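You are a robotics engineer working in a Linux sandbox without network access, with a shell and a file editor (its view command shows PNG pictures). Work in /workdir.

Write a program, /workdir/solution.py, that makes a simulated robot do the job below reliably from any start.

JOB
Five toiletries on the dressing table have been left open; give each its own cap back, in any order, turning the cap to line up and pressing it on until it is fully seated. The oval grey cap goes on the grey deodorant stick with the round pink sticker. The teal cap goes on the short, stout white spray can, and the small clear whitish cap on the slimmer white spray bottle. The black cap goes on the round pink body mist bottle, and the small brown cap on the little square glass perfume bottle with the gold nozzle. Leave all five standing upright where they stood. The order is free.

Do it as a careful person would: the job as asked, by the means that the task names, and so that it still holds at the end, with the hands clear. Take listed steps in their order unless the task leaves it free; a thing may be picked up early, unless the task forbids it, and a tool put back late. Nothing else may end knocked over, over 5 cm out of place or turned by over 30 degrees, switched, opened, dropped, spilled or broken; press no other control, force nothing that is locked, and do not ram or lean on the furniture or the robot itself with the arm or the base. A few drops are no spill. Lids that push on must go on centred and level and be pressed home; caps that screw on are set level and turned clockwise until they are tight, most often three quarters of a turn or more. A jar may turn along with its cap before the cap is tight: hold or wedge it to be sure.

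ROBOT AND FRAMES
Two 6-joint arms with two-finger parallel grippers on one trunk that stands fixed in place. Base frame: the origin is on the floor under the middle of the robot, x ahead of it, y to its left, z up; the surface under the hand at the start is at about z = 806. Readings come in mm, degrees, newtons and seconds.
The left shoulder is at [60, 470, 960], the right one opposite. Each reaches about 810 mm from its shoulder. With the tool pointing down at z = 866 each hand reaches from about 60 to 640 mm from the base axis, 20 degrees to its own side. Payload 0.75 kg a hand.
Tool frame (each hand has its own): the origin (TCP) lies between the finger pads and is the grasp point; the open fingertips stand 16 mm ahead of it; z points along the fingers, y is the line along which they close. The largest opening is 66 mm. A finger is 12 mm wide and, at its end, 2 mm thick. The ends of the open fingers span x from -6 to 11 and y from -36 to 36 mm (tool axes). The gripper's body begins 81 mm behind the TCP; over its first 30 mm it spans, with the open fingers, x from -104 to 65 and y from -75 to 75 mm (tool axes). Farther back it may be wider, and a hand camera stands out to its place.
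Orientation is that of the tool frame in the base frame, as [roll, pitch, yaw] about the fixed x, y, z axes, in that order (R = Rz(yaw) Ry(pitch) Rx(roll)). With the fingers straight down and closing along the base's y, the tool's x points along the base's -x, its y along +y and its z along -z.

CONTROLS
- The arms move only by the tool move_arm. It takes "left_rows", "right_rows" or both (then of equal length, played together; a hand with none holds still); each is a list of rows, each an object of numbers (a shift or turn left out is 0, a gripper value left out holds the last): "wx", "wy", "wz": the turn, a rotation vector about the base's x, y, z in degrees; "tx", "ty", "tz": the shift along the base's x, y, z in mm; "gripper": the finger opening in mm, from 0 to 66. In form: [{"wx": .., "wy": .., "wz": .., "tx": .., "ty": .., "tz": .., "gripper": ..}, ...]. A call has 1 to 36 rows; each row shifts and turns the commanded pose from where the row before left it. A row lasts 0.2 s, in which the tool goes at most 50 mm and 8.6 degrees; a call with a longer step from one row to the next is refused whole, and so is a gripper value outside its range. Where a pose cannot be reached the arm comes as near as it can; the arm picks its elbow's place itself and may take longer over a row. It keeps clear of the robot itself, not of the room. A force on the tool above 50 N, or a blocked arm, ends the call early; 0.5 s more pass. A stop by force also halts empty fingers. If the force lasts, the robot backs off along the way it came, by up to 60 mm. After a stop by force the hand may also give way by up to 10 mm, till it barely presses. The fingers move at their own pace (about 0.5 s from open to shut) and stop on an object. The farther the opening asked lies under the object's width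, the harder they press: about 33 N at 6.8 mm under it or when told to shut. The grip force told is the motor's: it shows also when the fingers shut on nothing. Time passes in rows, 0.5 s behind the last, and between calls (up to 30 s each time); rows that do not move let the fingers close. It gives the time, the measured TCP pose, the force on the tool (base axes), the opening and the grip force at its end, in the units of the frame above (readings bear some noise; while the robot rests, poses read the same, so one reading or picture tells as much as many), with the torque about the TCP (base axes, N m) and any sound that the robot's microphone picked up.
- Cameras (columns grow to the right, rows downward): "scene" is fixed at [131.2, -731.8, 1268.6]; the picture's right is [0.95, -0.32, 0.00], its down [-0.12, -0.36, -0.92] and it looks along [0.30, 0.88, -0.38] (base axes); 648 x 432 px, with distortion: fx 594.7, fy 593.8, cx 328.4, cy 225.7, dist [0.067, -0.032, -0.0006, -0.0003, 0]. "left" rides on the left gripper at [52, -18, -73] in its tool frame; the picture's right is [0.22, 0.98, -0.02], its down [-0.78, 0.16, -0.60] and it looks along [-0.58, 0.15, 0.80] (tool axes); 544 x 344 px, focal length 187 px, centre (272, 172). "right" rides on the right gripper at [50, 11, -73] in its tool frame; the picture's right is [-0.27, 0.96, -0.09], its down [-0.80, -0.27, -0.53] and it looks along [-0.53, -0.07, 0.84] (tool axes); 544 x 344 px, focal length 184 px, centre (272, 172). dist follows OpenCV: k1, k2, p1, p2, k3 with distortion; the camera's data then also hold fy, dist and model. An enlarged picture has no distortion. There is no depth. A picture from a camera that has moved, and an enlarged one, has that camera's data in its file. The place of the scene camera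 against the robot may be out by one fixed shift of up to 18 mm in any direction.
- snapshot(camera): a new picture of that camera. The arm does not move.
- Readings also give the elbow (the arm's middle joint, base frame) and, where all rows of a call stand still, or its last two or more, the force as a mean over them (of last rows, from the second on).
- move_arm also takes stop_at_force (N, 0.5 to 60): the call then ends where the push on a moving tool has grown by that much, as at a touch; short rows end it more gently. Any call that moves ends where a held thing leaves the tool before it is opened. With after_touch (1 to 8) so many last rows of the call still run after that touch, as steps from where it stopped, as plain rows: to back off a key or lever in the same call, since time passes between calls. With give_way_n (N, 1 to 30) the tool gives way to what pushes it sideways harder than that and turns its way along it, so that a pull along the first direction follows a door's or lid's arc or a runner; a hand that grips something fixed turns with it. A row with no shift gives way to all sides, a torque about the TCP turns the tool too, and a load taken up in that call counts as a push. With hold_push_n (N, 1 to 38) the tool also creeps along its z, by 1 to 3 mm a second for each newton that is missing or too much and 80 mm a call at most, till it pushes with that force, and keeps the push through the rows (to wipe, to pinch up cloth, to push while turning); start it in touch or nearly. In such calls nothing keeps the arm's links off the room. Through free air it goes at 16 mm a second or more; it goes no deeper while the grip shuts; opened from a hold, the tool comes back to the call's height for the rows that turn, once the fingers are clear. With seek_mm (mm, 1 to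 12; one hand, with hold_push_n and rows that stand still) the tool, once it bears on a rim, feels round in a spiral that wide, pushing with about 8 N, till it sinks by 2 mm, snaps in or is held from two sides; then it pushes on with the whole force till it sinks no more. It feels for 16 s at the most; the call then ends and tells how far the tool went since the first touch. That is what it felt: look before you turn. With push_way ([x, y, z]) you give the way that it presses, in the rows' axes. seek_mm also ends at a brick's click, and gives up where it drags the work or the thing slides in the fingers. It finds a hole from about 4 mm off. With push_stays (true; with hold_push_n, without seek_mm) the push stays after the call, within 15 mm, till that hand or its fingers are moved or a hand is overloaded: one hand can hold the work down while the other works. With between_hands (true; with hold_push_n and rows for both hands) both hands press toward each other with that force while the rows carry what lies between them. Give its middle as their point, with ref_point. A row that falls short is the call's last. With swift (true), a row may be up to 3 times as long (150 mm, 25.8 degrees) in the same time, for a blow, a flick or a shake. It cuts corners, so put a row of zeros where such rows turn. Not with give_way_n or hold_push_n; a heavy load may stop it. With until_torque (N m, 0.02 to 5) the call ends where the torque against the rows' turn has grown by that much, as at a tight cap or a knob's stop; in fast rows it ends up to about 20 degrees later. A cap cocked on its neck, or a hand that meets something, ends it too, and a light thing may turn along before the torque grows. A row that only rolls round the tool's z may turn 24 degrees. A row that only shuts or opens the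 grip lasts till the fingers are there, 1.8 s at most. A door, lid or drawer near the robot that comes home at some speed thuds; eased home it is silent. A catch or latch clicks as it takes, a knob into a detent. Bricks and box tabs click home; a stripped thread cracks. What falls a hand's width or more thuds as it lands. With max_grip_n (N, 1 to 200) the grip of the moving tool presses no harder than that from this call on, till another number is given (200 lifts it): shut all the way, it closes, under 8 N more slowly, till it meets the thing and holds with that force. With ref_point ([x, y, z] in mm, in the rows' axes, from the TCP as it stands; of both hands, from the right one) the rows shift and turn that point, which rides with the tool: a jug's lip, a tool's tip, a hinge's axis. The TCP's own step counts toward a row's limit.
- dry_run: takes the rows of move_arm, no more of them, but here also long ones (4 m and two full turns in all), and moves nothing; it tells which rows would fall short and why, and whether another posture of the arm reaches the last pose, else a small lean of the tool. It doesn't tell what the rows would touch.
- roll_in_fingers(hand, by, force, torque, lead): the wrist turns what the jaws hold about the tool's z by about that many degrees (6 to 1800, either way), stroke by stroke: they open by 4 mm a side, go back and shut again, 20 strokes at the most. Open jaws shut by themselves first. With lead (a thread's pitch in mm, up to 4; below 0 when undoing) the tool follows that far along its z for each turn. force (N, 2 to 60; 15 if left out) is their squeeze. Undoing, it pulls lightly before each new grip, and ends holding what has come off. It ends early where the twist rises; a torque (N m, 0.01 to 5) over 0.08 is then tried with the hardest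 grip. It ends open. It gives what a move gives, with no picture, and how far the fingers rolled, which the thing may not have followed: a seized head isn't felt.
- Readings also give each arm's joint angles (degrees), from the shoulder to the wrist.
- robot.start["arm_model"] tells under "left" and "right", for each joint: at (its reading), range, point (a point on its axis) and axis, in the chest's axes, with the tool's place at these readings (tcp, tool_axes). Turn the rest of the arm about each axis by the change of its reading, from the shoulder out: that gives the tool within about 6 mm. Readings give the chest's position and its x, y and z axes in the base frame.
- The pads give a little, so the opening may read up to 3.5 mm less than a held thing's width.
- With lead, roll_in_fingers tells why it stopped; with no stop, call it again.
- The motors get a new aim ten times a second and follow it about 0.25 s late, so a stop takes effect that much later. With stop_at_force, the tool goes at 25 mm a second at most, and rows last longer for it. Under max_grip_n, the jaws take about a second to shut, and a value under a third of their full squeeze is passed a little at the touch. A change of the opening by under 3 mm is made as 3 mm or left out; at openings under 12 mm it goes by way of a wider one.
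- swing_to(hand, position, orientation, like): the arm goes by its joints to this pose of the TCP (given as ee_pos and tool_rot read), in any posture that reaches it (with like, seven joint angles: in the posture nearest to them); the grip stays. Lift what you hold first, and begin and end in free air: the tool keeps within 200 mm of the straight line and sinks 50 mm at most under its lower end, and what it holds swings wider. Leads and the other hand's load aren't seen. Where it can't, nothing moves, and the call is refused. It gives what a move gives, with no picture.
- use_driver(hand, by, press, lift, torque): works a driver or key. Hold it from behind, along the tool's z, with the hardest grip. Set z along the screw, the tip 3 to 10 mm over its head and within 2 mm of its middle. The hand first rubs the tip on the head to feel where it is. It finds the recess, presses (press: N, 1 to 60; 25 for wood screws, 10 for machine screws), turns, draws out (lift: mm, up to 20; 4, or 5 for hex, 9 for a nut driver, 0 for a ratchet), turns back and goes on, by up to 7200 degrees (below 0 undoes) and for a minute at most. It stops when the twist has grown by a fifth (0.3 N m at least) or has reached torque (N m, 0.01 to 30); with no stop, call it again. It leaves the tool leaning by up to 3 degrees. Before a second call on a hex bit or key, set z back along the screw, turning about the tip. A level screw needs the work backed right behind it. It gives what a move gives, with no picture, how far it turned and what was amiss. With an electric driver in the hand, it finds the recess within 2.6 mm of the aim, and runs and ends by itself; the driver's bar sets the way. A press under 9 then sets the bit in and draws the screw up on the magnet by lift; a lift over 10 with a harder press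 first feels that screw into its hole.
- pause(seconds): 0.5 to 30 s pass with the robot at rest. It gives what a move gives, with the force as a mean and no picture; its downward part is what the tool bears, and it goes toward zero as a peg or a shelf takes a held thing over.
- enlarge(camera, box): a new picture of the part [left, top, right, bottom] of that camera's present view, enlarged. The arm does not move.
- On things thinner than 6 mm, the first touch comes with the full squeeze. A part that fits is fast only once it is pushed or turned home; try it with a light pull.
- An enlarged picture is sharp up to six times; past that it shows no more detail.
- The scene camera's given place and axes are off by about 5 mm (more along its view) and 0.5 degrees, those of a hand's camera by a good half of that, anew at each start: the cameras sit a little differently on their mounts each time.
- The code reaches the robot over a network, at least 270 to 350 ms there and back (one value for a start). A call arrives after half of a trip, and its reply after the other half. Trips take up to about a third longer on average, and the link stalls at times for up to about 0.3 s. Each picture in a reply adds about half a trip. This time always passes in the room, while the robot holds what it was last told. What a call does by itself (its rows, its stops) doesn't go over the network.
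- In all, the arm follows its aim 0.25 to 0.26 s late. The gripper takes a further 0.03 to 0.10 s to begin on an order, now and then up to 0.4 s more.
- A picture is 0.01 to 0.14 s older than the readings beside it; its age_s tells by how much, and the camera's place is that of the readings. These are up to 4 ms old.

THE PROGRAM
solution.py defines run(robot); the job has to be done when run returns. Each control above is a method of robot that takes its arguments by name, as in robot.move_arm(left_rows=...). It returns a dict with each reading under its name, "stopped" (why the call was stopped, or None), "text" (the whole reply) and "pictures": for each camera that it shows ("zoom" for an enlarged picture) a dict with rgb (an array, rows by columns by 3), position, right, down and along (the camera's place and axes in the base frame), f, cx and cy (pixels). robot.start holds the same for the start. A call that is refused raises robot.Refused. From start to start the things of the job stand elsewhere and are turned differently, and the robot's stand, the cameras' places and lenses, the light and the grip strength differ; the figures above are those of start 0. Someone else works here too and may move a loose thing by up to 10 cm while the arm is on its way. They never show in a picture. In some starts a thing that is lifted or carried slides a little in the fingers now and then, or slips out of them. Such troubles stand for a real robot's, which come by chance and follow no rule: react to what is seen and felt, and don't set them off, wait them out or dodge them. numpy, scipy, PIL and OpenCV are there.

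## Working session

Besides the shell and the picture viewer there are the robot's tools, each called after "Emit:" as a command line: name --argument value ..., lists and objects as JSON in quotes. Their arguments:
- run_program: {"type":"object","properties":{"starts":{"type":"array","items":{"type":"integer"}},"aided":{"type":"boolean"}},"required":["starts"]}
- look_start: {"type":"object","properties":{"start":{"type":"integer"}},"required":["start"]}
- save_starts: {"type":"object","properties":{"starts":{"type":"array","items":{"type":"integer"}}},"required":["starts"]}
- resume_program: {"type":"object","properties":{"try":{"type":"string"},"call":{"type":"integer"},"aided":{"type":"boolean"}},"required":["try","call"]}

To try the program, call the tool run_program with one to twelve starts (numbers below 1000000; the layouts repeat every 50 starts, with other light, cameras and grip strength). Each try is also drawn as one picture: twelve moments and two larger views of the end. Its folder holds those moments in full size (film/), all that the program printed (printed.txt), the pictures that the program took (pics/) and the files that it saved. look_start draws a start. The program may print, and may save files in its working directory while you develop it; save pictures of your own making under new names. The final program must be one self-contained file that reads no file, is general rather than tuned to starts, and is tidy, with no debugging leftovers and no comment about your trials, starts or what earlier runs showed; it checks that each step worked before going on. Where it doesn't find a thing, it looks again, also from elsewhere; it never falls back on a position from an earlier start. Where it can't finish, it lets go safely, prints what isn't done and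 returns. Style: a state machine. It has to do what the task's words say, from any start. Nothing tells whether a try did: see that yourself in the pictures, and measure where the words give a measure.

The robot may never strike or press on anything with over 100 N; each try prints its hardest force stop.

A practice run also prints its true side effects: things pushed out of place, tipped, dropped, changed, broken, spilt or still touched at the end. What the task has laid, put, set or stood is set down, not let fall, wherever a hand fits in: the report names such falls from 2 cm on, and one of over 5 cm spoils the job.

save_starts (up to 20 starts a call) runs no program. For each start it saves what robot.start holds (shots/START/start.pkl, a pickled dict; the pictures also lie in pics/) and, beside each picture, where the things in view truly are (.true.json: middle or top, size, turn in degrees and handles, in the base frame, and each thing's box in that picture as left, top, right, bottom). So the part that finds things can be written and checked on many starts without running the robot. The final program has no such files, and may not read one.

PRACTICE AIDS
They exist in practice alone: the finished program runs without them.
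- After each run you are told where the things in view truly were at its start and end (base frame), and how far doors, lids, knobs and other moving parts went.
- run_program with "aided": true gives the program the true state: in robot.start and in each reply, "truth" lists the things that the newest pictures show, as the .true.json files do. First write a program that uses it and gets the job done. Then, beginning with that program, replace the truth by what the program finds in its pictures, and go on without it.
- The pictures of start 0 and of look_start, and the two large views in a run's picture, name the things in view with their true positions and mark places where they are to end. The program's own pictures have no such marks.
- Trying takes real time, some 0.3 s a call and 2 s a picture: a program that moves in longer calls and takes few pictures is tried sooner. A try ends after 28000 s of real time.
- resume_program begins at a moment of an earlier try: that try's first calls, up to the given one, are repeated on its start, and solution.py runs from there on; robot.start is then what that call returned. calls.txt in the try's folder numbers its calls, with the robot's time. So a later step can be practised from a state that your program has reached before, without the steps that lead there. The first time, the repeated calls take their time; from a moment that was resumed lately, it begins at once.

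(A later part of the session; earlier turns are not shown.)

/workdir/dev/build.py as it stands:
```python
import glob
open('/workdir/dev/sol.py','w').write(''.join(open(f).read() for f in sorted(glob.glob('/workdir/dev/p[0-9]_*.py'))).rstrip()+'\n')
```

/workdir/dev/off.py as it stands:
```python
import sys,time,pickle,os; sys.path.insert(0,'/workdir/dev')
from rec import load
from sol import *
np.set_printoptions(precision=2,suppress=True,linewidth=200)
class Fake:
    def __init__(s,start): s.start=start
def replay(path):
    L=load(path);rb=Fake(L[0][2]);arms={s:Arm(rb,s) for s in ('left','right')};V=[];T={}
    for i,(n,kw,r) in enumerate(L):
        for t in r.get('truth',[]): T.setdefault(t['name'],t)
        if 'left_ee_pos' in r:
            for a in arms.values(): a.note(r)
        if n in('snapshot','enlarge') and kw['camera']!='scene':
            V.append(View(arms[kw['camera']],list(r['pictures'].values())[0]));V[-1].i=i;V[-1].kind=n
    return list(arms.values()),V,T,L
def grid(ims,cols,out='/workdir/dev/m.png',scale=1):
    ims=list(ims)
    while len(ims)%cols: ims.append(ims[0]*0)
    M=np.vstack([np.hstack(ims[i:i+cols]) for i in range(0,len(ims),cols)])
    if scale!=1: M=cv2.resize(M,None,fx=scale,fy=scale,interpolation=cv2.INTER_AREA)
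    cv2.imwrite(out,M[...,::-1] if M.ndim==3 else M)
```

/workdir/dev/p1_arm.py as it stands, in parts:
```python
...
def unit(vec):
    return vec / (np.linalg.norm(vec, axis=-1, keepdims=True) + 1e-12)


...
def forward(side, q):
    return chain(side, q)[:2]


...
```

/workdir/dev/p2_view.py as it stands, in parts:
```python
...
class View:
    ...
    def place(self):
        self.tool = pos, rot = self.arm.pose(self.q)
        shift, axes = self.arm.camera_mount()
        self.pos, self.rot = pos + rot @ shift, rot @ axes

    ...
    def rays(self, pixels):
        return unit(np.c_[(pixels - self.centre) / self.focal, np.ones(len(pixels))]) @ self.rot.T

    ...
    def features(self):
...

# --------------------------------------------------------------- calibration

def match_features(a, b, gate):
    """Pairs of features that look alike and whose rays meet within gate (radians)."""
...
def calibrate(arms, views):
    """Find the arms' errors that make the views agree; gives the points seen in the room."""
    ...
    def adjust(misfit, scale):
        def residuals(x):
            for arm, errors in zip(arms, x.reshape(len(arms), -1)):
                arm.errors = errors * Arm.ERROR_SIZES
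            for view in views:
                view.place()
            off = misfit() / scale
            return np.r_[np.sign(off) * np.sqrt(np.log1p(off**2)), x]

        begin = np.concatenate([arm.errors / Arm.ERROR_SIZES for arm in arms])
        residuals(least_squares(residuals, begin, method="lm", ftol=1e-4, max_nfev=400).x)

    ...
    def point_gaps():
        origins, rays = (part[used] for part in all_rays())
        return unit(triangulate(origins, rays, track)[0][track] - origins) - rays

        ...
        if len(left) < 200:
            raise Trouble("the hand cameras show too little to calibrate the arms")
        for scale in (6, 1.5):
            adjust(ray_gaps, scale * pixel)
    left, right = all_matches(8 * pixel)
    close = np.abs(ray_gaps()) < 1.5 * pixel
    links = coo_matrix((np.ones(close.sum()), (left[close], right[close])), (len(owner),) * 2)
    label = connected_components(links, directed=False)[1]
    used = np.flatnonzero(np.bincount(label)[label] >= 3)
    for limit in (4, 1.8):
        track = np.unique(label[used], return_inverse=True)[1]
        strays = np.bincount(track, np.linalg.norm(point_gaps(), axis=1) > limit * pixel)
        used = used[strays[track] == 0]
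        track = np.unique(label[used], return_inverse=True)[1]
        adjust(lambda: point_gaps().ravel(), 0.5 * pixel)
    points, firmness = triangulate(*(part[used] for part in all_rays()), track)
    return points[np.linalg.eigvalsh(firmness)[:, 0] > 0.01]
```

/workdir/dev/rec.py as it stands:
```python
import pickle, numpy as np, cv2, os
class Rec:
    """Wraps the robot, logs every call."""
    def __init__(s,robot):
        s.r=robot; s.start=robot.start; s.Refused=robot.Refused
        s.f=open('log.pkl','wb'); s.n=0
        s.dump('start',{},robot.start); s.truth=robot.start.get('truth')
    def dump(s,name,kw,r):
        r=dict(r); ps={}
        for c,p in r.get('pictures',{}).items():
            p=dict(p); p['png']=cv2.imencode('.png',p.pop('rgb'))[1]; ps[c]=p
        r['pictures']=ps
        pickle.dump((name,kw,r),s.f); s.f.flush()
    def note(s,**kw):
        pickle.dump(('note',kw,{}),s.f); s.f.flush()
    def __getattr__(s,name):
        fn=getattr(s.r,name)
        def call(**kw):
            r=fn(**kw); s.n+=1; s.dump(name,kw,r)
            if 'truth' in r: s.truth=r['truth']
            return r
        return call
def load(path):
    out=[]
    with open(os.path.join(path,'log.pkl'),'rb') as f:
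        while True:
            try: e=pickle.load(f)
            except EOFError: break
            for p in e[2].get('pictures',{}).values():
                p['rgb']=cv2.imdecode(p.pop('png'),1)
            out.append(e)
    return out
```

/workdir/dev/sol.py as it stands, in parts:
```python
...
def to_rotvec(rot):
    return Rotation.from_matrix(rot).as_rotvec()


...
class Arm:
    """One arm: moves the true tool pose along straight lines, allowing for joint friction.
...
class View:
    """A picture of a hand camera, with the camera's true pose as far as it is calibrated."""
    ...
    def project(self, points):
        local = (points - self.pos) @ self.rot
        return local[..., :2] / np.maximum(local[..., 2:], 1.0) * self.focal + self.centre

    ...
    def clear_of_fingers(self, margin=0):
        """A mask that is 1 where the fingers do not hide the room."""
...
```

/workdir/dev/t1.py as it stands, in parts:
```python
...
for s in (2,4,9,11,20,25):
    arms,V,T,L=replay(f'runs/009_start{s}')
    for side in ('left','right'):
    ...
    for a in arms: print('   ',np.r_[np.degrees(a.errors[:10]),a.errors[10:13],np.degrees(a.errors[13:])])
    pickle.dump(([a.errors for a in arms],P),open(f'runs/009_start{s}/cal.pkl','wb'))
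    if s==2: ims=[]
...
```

View /workdir/dev/m.png

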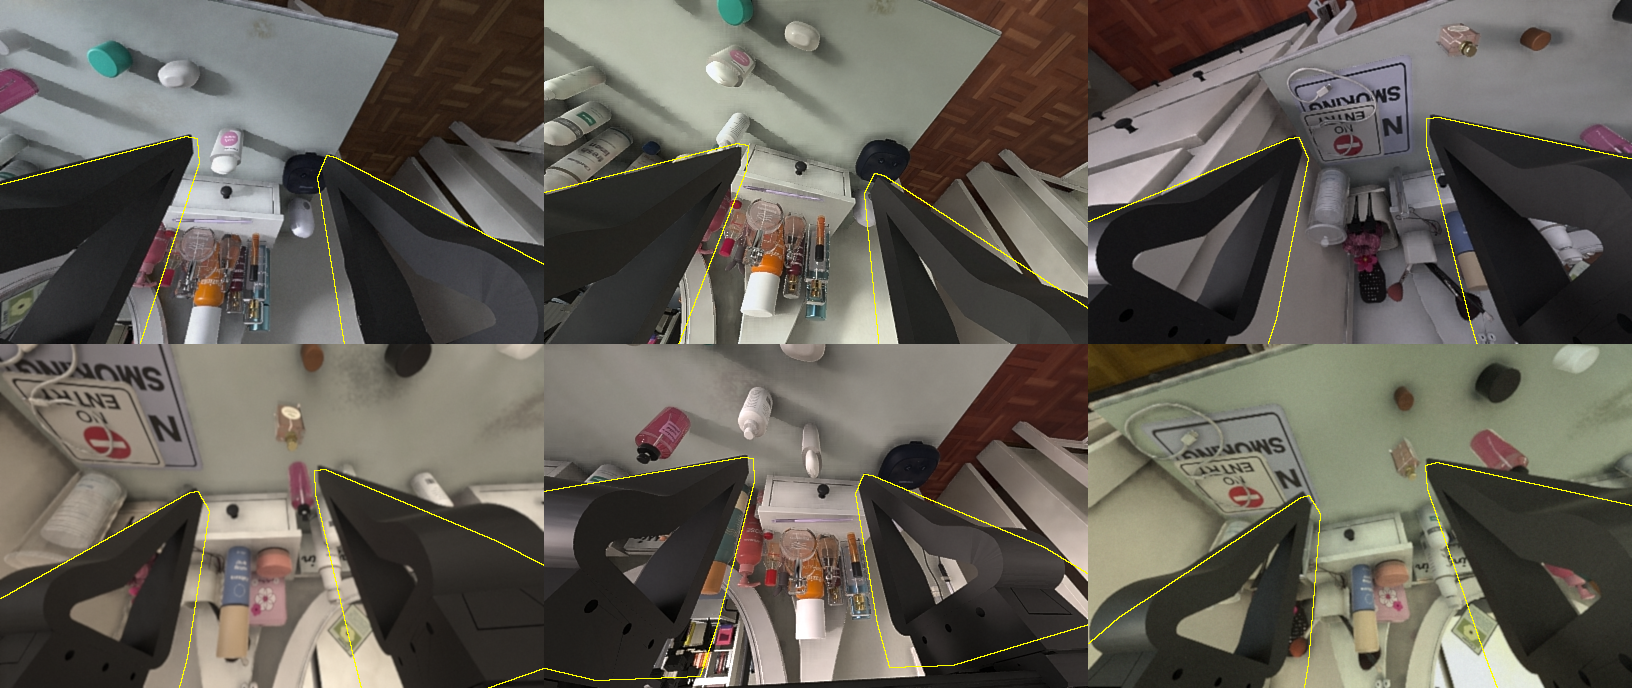

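```bash
cd /workdir; cat > dev/t2.py <<'E'
from off import *
s=20
arms,V,T,L=replay(f'runs/009_start{s}')
N=[kw for n,kw,r in L if n=='note']
for k,v in zip(N,V):
    if k['side']=='left': print(np.degrees(k['cmd']-k['q']),k['way'].astype(int),'creep',np.degrees(v.q-k['q']),(forward('left',k['cmd'])[0]-forward('left',k['q'])[0]).round(1))
E,P=pickle.load(open(f'runs/009_start{s}/cal.pkl','rb'))
for a,e in zip(arms,E): a.errors=e
for v in V: v.place()
print([len(v.features()[0]) for v in V])
for i in range(2,9):
    o=[]
    for j in list(range(2,10))+list(range(18,24)):
        if i==j: continue
        a,b=V[i],V[j];m=match_features(a,b,0.04)
        if len(m)<3: o.append('-');continue
        g=np.sum(unit(np.cross(b.pos-a.pos,a.rays(a.features()[0][m[:,0]])))*b.rays(b.features()[0][m[:,1]]),1)*185
        o.append(f'{len(m)}:{np.median(abs(g)):.2f}')
    print(*o)
E
python3 dev/t2.py | sed 's/  */ /g'
```

```text
[-0.3 -0.58 0.38 0.42 -0.11 -0.94] [ 1 -1 1 1 -1 -1] creep [-0.01 -0.03 0.04 -0.02 -0.01 0. ] [-1.5 0.9 1.2]
[-0.06 0.89 -1.24 0.02 0.54 0.07] [ 1 1 -1 -1 1 1] creep [ 0.02 -0.01 -0.03 -0.02 0.05 0.08] [ 3.2 -2.4 0.2]
[-0.56 0.68 -0.95 0.79 0.19 -0.09] [-1 1 -1 -1 1 1] creep [ 0.01 0.02 -0.06 -0.01 0.11 0.08] [ 1.9 -3.4 -0.1]
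[-0.01 0.51 -0.79 0.1 0.32 -0.48] [-1 1 -1 1 1 -1] creep [ 0.03 -0.03 0.03 -0.07 0.06 -0. ] [ 1.6 -1.4 0. ]
[-0.13 -1.38 -0.1 0.24 0.18 -0.43] [-1 -1 1 1 -1 -1] creep [-0.02 -0.04 0.03 0.03 -0.07 -0.02] [-1.2 1.6 12.5]
[ 0.25 -1.34 0.12 -0.61 0.02 -0.16] [-1 -1 1 -1 1 -1] creep [ 0.02 -0.05 0.05 -0.04 -0.02 0.08] [-1.4 2.4 8.1]
[ 0.77 -1.26 -0.28 -1.11 -0.27 0.62] [ 1 -1 -1 -1 1 -1] creep [-0.01 -0.03 0.02 -0.05 -0.04 0.03] [1. 0.9 9.7]
[ 0.28 -0.58 0.22 -0.05 -0.44 0.26] [-1 -1 1 1 -1 1] creep [ 0.05 -0.03 0. -0.07 -0.03 0.18] [0.8 1.1 2.2]
[-0.32 0.78 -0.36 0.87 -0.44 -0.34] [ 1 1 -1 -1 1 1] creep [-0.03 0.05 -0.04 -0.05 0.05 0.06] [ 3.7 -1. -1.8]
[-0.54 0.48 -0.28 1.34 -0.92 -0.44] [ 1 1 -1 1 1 1] creep [-0. 0.02 -0.06 -0.04 0.11 0.06] [ 4.3 -0.9 -1.8]
[-0.21 0.86 -0.92 0.57 0.15 -0.62] [-1 1 -1 1 1 -1] creep [ 0.01 -0.02 0.03 -0.11 -0.01 0.07] [ 3.4 -2.4 -1.3]
[-0.05 0.89 -1.3 0.32 0.62 -0.26] [-1 1 -1 1 1 -1] creep [ 0.01 0.05 -0.06 -0.04 0.05 0.06] [ 2.9 -2.5 -0.4]
[-0.09 1.05 -1.78 0.28 0.48 -0.33] [-1 1 -1 1 1 -1] creep [ 0.02 -0.09 0.13 -0.03 -0.11 0.04] [ 3.1 -5.1 1. ]
[ 0.18 -1.41 0. -0.29 0.17 0.06] [-1 -1 1 1 1 -1] creep [-0.03 -0.03 0.03 0.01 -0.02 0.03] [-0. 1.8 10.6]
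[ 0.52 -0.6 -0.14 -0.58 0.02 0.75] [ 1 -1 1 -1 -1 1] creep [-0.02 -0.01 0.01 -0.01 0.03 0. ] [1.3 1.3 3.9]
[ 0.6 0.84 -0.69 -0.72 -0.21 0.4 ] [ 1 1 -1 -1 1 -1] creep [-0.03 -0.07 0.08 0.01 -0.02 -0.08] [ 3.4 -1.8 -2.2]
[ 0.45 -0.16 0.19 -0.38 -0.46 0.4 ] [ 1 -1 1 -1 -1 1] creep [ 0.1 -0.04 -0.01 -0.14 0. 0.21] [ 0.8 0.7 -0.2]
[449, 703, 406, 524, 370, 563, 355, 384, 422, 645, 665, 590, 654, 595, 665, 631, 691, 645, 468, 468, 419, 445, 423, 381, 347, 425, 598, 553, 602, 566, 648, 671, 678, 665]
11:0.79 5:0.35 - 7:0.33 5:0.10 12:0.33 - - 11:1.07 3:0.77 - 3:2.16 4:2.63
13:0.48 10:0.61 7:1.88 6:3.82 8:0.68 4:4.27 26:0.32 14:1.32 24:0.36 13:0.62 5:1.30 5:2.82 4:0.56
4:0.35 10:0.63 9:1.32 17:0.65 9:0.26 5:0.52 - - 12:0.70 22:0.70 5:0.43 10:0.59 4:1.18
- 10:0.88 6:0.72 19:0.41 4:0.44 19:0.40 9:0.71 - 16:0.56 41:0.46 60:0.44 30:0.19 15:0.43
7:0.50 5:4.53 17:0.76 17:0.46 6:0.23 43:0.87 - 6:3.23 7:1.82 7:0.32 12:1.95 25:0.55 36:1.32
5:0.41 7:1.15 8:0.42 4:0.42 8:0.29 4:1.98 4:1.01 - 8:0.16 5:0.84 - - 5:1.00
12:0.48 3:3.59 5:1.12 20:0.46 39:0.76 3:0.35 3:2.05 5:2.55 18:0.87 10:0.28 8:0.30 22:0.18 67:0.40
```

```bash
cd /workdir; cat > dev/t3.py <<'E'
from off import *
import sol
def mk(mode,F,clahe,ct):
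    def features(self):
        if self.keypoints is None:
            grey = (255 * (cv2.cvtColor(self.rgb, cv2.COLOR_RGB2GRAY) / 255) ** 0.6).astype(np.uint8)
            mask=self.clear_of_fingers(4)
            if mode!='plain':
                W,H=(int(F*2.15),int(F*1.6)) if mode=='stereo' else (int(F*3.4),int(F*3.4))
                def src(p):
                    s=(p-[W/2,H/2])/F
                    if mode=='stereo': return s/np.maximum(1-(s**2).sum(-1,keepdims=True)/4,1e-3)*self.focal+self.centre
                    return self.project(self.pos+100*np.concatenate([s[...,::-1]+[0.5,0],-np.ones(s.shape[:-1]+(1,))],-1))
                m=src(np.dstack(np.meshgrid(np.arange(W),np.arange(H)))).astype(np.float32)
                grey=cv2.remap(grey,m,None,cv2.INTER_CUBIC,borderMode=cv2.BORDER_REPLICATE);mask=cv2.erode(cv2.remap(mask,m,None,cv2.INTER_NEAREST),np.ones((7,7)))
            else: src=lambda p:p
            sift = cv2.SIFT_create(1200, contrastThreshold=ct, enable_precise_upscale=True,sigma=clahe)
            found, codes = sift.detectAndCompute(grey, mask)
            self.keypoints = (src(np.array([k.pt for k in found]).reshape(-1, 2)),np.sqrt(codes / codes.sum(1, keepdims=True)))
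        return self.keypoints
    return features
for s in (20,11):
  arms,V,T,L=replay(f'runs/009_start{s}')
  E,P=pickle.load(open(f'runs/009_start{s}/cal.pkl','rb'))
  for a,e in zip(arms,E): a.errors=e
  for v in V: v.place()
  for cfg in [('plain',0,1.6,.015),('plain',0,1.6,.006),('stereo',250,1.6,.015),('stereo',250,1.6,.006),('stereo',330,1.6,.008),('top',170,1.6,.008)]:
    View.features=mk(*cfg)
    for v in V: v.keypoints=None
    G=[];t0=time.time()
    for i,a in enumerate(V):
        for b in V[:i]:
            if a.arm is not b.arm: continue
            m=match_features(a,b,0.04)
            G+=list(np.sum(unit(np.cross(b.pos-a.pos,a.rays(a.features()[0][m[:,0]])))*b.rays(b.features()[0][m[:,1]]),1)*185)
    G=np.abs(G);print(s,cfg,np.mean([len(v.features()[0]) for v in V]).round(),len(G),(G<1).sum(),(G<.3).sum(),round(time.time()-t0,1))
E
python3 dev/t3.py
```

```text
20 ('plain', 0, 1.6, 0.015) 613.0 6465 4691 2713 2.5
20 ('plain', 0, 1.6, 0.006) 693.0 6836 4836 2772 2.9
20 ('stereo', 250, 1.6, 0.015) 745.0 9365 7099 3906 3.5
20 ('stereo', 250, 1.6, 0.006) 770.0 9439 7139 3922 3.6
20 ('stereo', 330, 1.6, 0.008) 747.0 9767 7651 4378 4.9
20 ('top', 170, 1.6, 0.008) 650.0 7144 5320 3124 4.5
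11 ('plain', 0, 1.6, 0.015) 591.0 5191 3819 2281 2.0
11 ('plain', 0, 1.6, 0.006) 767.0 5930 4201 2461 2.5
11 ('stereo', 250, 1.6, 0.015) 602.0 6044 4639 2872 2.7
11 ('stereo', 250, 1.6, 0.006) 748.0 6774 5025 3047 3.1
11 ('stereo', 330, 1.6, 0.008) 743.0 6919 5160 3225 4.2
11 ('top', 170, 1.6, 0.008) 408.0 3859 2788 1632 3.8
```

```bash
cd /workdir; python3 - <<'E'
s=open('dev/p2_view.py').read()
a=s.index("    def features(self):");b=s.index("# --------------------------------------------------------------- calibration")
s=s[:a]+'''    def features(self):
        """SIFT features, taken in a stereographic copy, which keeps shapes at the wide edges."""
        if self.keypoints is None:
            def source(pixels):
                flat = (pixels - [320, 240]) / 300
                return flat / (1 - np.sum(flat**2, -1, keepdims=True) / 4) * self.focal + self.centre

            lookup = source(np.dstack(np.meshgrid(np.arange(640), np.arange(480)))).astype(np.float32)
            grey = (255 * (cv2.cvtColor(self.rgb, cv2.COLOR_RGB2GRAY) / 255) ** 0.6).astype(np.uint8)
            grey = cv2.remap(grey, lookup, None, cv2.INTER_CUBIC, borderMode=cv2.BORDER_REPLICATE)
            mask = cv2.remap(self.clear_of_fingers(4), lookup, None, cv2.INTER_NEAREST)
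            sift = cv2.SIFT_create(1000, contrastThreshold=0.008, enable_precise_upscale=True)
            found, codes = sift.detectAndCompute(grey, cv2.erode(mask, np.ones((9, 9), np.uint8)))
            codes = np.zeros((0, 128), np.float32) if codes is None else codes
            self.keypoints = (source(np.array([k.pt for k in found]).reshape(-1, 2)),
                              np.sqrt(codes / codes.sum(1, keepdims=True)))
            self.sizes = np.array([k.size for k in found])
        return self.keypoints


'''+s[b:]
a=s.index("    used = np.flatnonzero(np.bincount(label)[label] >= 3)");b=s.index("    points, firmness")
s=s[:a]+'''    used = np.arange(len(owner))
    for limit in (3, 1.3):
        while True:
            used = used[np.bincount(label[used])[label[used]] >= 3]
            track = np.unique(label[used], return_inverse=True)[1]
            gaps = np.linalg.norm(point_gaps(), axis=1)
            worst = np.zeros(len(track))
            np.maximum.at(worst, track, gaps)
            if worst.max() <= limit * pixel:
                break
            used = used[gaps <= np.maximum(0.8 * worst[track], limit * pixel)]
        adjust(lambda: point_gaps().ravel(), 0.4 * pixel)
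    global DBG; DBG = (np.linalg.norm(point_gaps(), axis=1) / pixel, np.concatenate([v.sizes for v in views])[used], owner[used], point_gaps())
'''+s[b:]
s=s.replace('''        residuals(least_squares(residuals, begin, method="lm", ftol=1e-4, max_nfev=400).x)''','''        res = least_squares(residuals, begin, ftol=1e-4, max_nfev=20)
        residuals(res.x); global COV; COV = np.linalg.inv(res.jac.T @ res.jac)''')
open('dev/p2_view.py','w').write(s)
E
python3 dev/build.py
cat > dev/t1.py <<'E'
from off import *
import sol
def show(e): return np.r_[np.degrees(e[:10]),e[10:13],np.degrees(e[13:])]
for s in (2,4,9,11,20,25):
    arms,V,T,L=replay(f'runs/009_start{s}')
    t0=time.time();P=calibrate(arms,V[:18]);e1=[a.errors.copy() for a in arms];p1=np.array([v.tool[0] for v in V]);R1=[v.rot for v in V];t1=time.time()
    P=calibrate(arms,V)
    g,sz,own,_=sol.DBG
    print(s,'t',round(t1-t0,1),round(time.time()-t1,1),len(P),len(g),'tcp change',np.abs(np.array([v.tool[0] for v in V])-p1).max(0),'rot',np.abs([np.degrees(to_rotvec(v.rot@r.T)) for v,r in zip(V,R1)]).max(0),[round(float(np.median(g[(sz>a)&(sz<b)])),2) for a,b in((0,3),(3,5),(5,9),(9,99))])
    for a in arms: print('   ',show(a.errors))
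    pickle.dump(([a.errors for a in arms],P),open(f'runs/009_start{s}/cal.pkl','wb'))
print(show(np.sqrt(np.diag(sol.COV))[:16]*Arm.ERROR_SIZES))
E
python3 dev/t1.py | sed 's/  */ /g'
```

```text
2 t 3.4 3.3 368 1429 tcp change [3.29 2.9 2.29] rot [2.38 1.61 5.21] [0.18, 0.2, 0.29, 0.42]
 [ 0.06 0.32 -0.46 -0.02 0.07 5.28 -0.48 0.41 0.34 -0.21 -1.66 2. 3.36 -0.22 -0.07 0.08]
 [ 0.44 0.06 -0.11 -1.39 -0.3 0.65 0.27 -0.41 -0.36 0.22 0.26 -0.89 -0.58 -0.31 -0.13 0.02]
4 t 3.6 3.3 449 1837 tcp change [2.36 3.82 2.67] rot [2.25 2.08 2.54] [0.2, 0.17, 0.27, 0.39]
 [ 0.48 -0.26 0.47 -0.65 0.07 -1.71 0.06 -0.33 -0.73 -0.57 -0.22 0.06 8.14 -0.05 0.16 -0.03]
 [-0.74 -0.11 -0.08 2.78 -0.24 -3.85 0.15 -0.46 -0.65 0.45 3.28 -1.5 -5.42 -0.03 -0.02 -0.05]
9 t 3.5 3.1 416 1793 tcp change [7.32 9.89 3.55] rot [2.02 3.33 4.64] [0.2, 0.21, 0.27, 0.45]
 [ 1.02 -0.31 0.33 -2.96 1.7 -1.59 0.23 -0.29 -1.19 -1.16 2.33 -0.88 0.68 0.26 0.07 -0.03]
 [-0.57 -0.4 -0.15 2.09 1.7 -0.22 0.53 0.45 0.18 -1. -0.44 -2.36 -0.04 -0.23 -0.05 0.02]
11 t 3.7 3.1 217 829 tcp change [5.07 6.28 8.2 ] rot [1.96 3.3 3.73] [0.18, 0.2, 0.26, 0.3]
 [ 0.59 -0.15 -0.04 -0.91 1.26 -0.88 -0.34 0.28 -0.16 -0.65 -3.97 0.87 2.31 0.23 -0.35 -0.01]
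 [ 1.2 -0.29 -0.52 -2.65 -1.04 -2.18 0.16 0.51 0.88 -0.12 4.42 -2.18 -1.13 0.02 -0.01 0.01]
20 t 3.6 3.3 403 1689 tcp change [5.6 8.07 5.2 ] rot [2.48 2.91 2.2 ] [0.16, 0.21, 0.24, 0.34]
 [-1.31 0.2 0.14 3.2 -1.61 -0.84 0.32 0.29 1.05 -0.05 0.33 4.28 -3.31 -0.04 0.06 -0.07]
 [ 0.18 0.16 0.26 -1.89 0.27 -1.16 0.06 1.16 0.64 -0.45 -0.23 1.89 -1.73 -0.06 0.13 -0.05]
25 t 3.5 3.4 288 1282 tcp change [3.22 4.25 7.61] rot [3.79 2.81 1.26] [0.18, 0.2, 0.28, 0.43]
 [ 1.3 0.48 -0.01 -3.74 -0.29 0.95 -0.12 -0.01 -1.8 -0.65 0.63 -2.01 -6. 0.03 -0.53 0.04]
 [-0.78 -0.29 0.28 2.43 -0.55 -0.1 -0.09 -0.4 0.29 -0.26 -1.02 -1.97 4.48 -0.1 0.16 0.02]
[0.07 0.19 0.28 0.05 0.12 0.35 0.24 0.66 0.6 1.05 0.42 0.54 1.14 0.05 0.04 0.34]
```

```bash
cd /workdir && ls && cat dev/p1_arm.py && cat dev/build.py
```

```text
dev
pics
runs
shots
solution.py
start0
import cv2
import numpy as np
from scipy.optimize import least_squares
from scipy.sparse import coo_matrix
from scipy.sparse.csgraph import connected_components
from scipy.spatial.transform import Rotation

UP = np.array([0.0, 0.0, 1.0])


class Trouble(Exception):
    """A step did not work out."""


# ---------------------------------------------------------------- kinematics

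SHOULDER = {"left": np.array([60.0, 470.0, 960.0]), "right": np.array([60.0, -470.0, 960.0])}
UPPER_ARM = np.array([59.55, 0.0, 300.0])
FOREARM = 300.0
HAND = 199.7
JOINT_LOW = np.radians([-120, -60, 30, -120, 15, -165])
JOINT_HIGH = np.radians([120, 67, 160, 120, 121, 165])
FRICTION_LAG = np.radians([0.17, 1.15, 0.45, 0.12, 0.10, 0.15])
OPEN = 66.0


def turn(axis, angle):
    """Rotation matrix about the x, y or z axis (0, 1, 2); radians."""
    c, s = np.cos(angle), np.sin(angle)
    i, j = (axis + 1) % 3, (axis + 2) % 3
    rot = np.eye(3)
    rot[i, i], rot[i, j], rot[j, i], rot[j, j] = c, -s, s, c
    return rot


def from_rotvec(vec):
    return cv2.Rodrigues(np.asarray(vec, float))[0]


def to_rotvec(rot):
    return Rotation.from_matrix(rot).as_rotvec()


def unit(vec):
    return vec / (np.linalg.norm(vec, axis=-1, keepdims=True) + 1e-12)


def attitude(heading, lean):
    """Tool axes for fingers that lean from straight down toward a heading; degrees."""
    return turn(2, np.radians(heading)) @ turn(1, np.radians(180 - lean))


def chain(side, q):
    """The tool's place and axes, and a point on and the direction of each joint's axis."""
    upper = turn(2, q[0]) @ turn(1, q[1])
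    fore = upper @ turn(1, q[2])
    rolled = fore @ turn(2, q[3])
    rot = rolled @ turn(1, q[4]) @ turn(2, q[5])
    elbow = SHOULDER[side] + upper @ UPPER_ARM
    wrist = elbow + FOREARM * fore[:, 2]
    points = np.array([SHOULDER[side], SHOULDER[side], elbow, wrist, wrist, wrist])
    axes = np.array([UP, upper[:, 1], upper[:, 1], fore[:, 2], rolled[:, 1], rot[:, 2]])
    return wrist + HAND * rot[:, 2], rot, points, axes


def forward(side, q):
    return chain(side, q)[:2]


def inverse(side, pos, rot):
    """Joint angles, elbow up, for a tool pose; a pose too far off gives a straight elbow."""
    wrist = pos - HAND * rot[:, 2] - SHOULDER[side]
    upper, kink = np.linalg.norm(UPPER_ARM), np.arctan2(UPPER_ARM[0], UPPER_ARM[2])
    waist = np.arctan2(wrist[1], wrist[0])
    bend = np.arccos(np.clip((wrist @ wrist - upper**2 - FOREARM**2) / (2 * upper * FOREARM), -1, 1))
    lift = np.arctan2(np.hypot(*wrist[:2]), wrist[2])
    lift -= np.arctan2(FOREARM * np.sin(bend), upper + FOREARM * np.cos(bend))
    hand = (turn(2, waist) @ turn(1, lift + bend)).T @ rot
    return np.array([waist, lift - kink, bend + kink, np.arctan2(hand[1, 2], hand[0, 2]),
                     np.arccos(np.clip(hand[2, 2], -1, 1)), np.arctan2(hand[2, 1], -hand[2, 0])])


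def levers(side, q):
    """Joint torques (N m) with which the tool pushes straight down by one newton."""
    pos, _, points, axes = chain(side, q)
    return -np.cross(axes, pos - points)[:, 2] / 1000


class Arm:
    """One arm: moves the true tool pose along straight lines, allowing for joint friction.

    errors holds what the calibration found: joint offsets (6), sag of four joints under the
    arm's weight (4), and the shift (3) and turn (3) of the camera on its bracket.
    """

    ERROR_SIZES = np.r_[np.radians([0.2, 0.4, 0.5, 2.5, 2.5, 2.5, 0.8, 1.0, 2.0, 2.0]),
                        [3.0] * 3, np.radians([0.35] * 3)]

    def __init__(self, robot, side):
        self.robot, self.side = robot, side
        self.errors = np.zeros(len(self.ERROR_SIZES))
        self.way = np.zeros(6)
        self.bias = np.zeros(6)
        self.note(robot.start)
        self.aim = self.read_pose
        pos, rot = self.read_pose
        picture = robot.start["pictures"][side]
        self.mount = rot.T @ (picture["position"] - pos), rot.T @ camera_axes(picture)

    def note(self, reply):
        side = self.side
        self.read_pose = (np.array(reply[side + "_ee_pos"]),
                          Rotation.from_euler("xyz", reply[side + "_tool_rot"], degrees=True).as_matrix())
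        self.q = inverse(side, *self.read_pose)
        self.force = np.array(reply[side + "_force"])
        self.width = reply[side + "_grip_width"]

    def offsets(self, q):
        return self.errors[:6] + np.r_[0, self.errors[6:10], 0] * levers(self.side, q)

    def pose(self, q=None):
        """The true tool pose at the present, or the given, joint readings."""
        q = self.q if q is None else q
        return forward(self.side, q + self.offsets(q))

    def camera_mount(self):
        return self.mount[0] + self.errors[10:13], from_rotvec(self.errors[13:16]) @ self.mount[1]

    def joints_for(self, pos, rot):
        q = inverse(self.side, pos, rot)
        return q - self.offsets(q)

    def reaches(self, pos, rot):
        q = self.joints_for(pos, rot)
        return bool(np.all((q > JOINT_LOW) & (q < JOINT_HIGH)))

    def send(self, aims, grip=None, **options):
        """Play joint aims as rows of move_arm; gives why the move was stopped, or None."""
        rows = []
        for q in aims:
            pos, rot = forward(self.side, q)
            step = np.r_[pos - self.aim[0], np.degrees(to_rotvec(rot @ self.aim[1].T))]
            parts = int(max(np.linalg.norm(step[:3]) / 48, np.linalg.norm(step[3:]) / 8.3)) + 1
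            row = dict(zip(("tx", "ty", "tz", "wx", "wy", "wz"), (step / parts).tolist()))
            if grip is not None:
                row["gripper"] = float(grip)
            rows += [row] * parts
            self.aim = pos, rot
        for first in range(0, len(rows), 36):
            reply = self.robot.move_arm(**{self.side + "_rows": rows[first:first + 36]}, **options)
            self.note(reply)
            self.text = reply["text"]
            if reply["stopped"]:
                self.aim, self.way = self.read_pose, np.zeros(6)
                return reply["stopped"]
        return None

    def follow(self, path, grip=None, **options):
        """Go through joint angles, each aim leading by the lag that friction gives its joint."""
        aims, last = [], self.q
        for q in path:
            moves = np.abs(q - last) > np.radians(0.04) + 0.1 * FRICTION_LAG
            self.way = np.where(moves, np.sign(q - last), self.way)
            last = np.where(moves, q, last)
            aims.append(q + self.bias + self.way * FRICTION_LAG)
        stopped = self.send(aims + aims[-1:], grip, **options)
        if not stopped:
            self.bias = np.clip(self.bias + 0.8 * (path[-1] - self.q), -0.06, 0.06)
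        return stopped

    def line(self, pos, rot, pace):
        """Joint angles along a straight line that starts and ends softly; pace is mm a row."""
        here, axes = self.pose()
        swing = to_rotvec(rot @ axes.T)
        count = int(max(np.linalg.norm(pos - here) / pace, np.linalg.norm(swing) / np.radians(5))) + 2
        shares = (1 - np.cos(np.linspace(0, np.pi, count + 1)[1:])) / 2
        return [self.joints_for(here + s * (pos - here), from_rotvec(s * swing) @ axes) for s in shares]

    def move(self, pos, rot, pace=25.0, grip=None):
        stopped = self.follow(self.line(pos, rot, pace), grip)
        if stopped:
            raise Trouble(stopped)

    def look(self):
        return View(self, self.robot.snapshot(camera=self.side)["pictures"][self.side])


import glob
open('/workdir/dev/sol.py','w').write(''.join(open(f).read() for f in sorted(glob.glob('/workdir/dev/p[0-9]_*.py'))).rstrip()+'\n')
```

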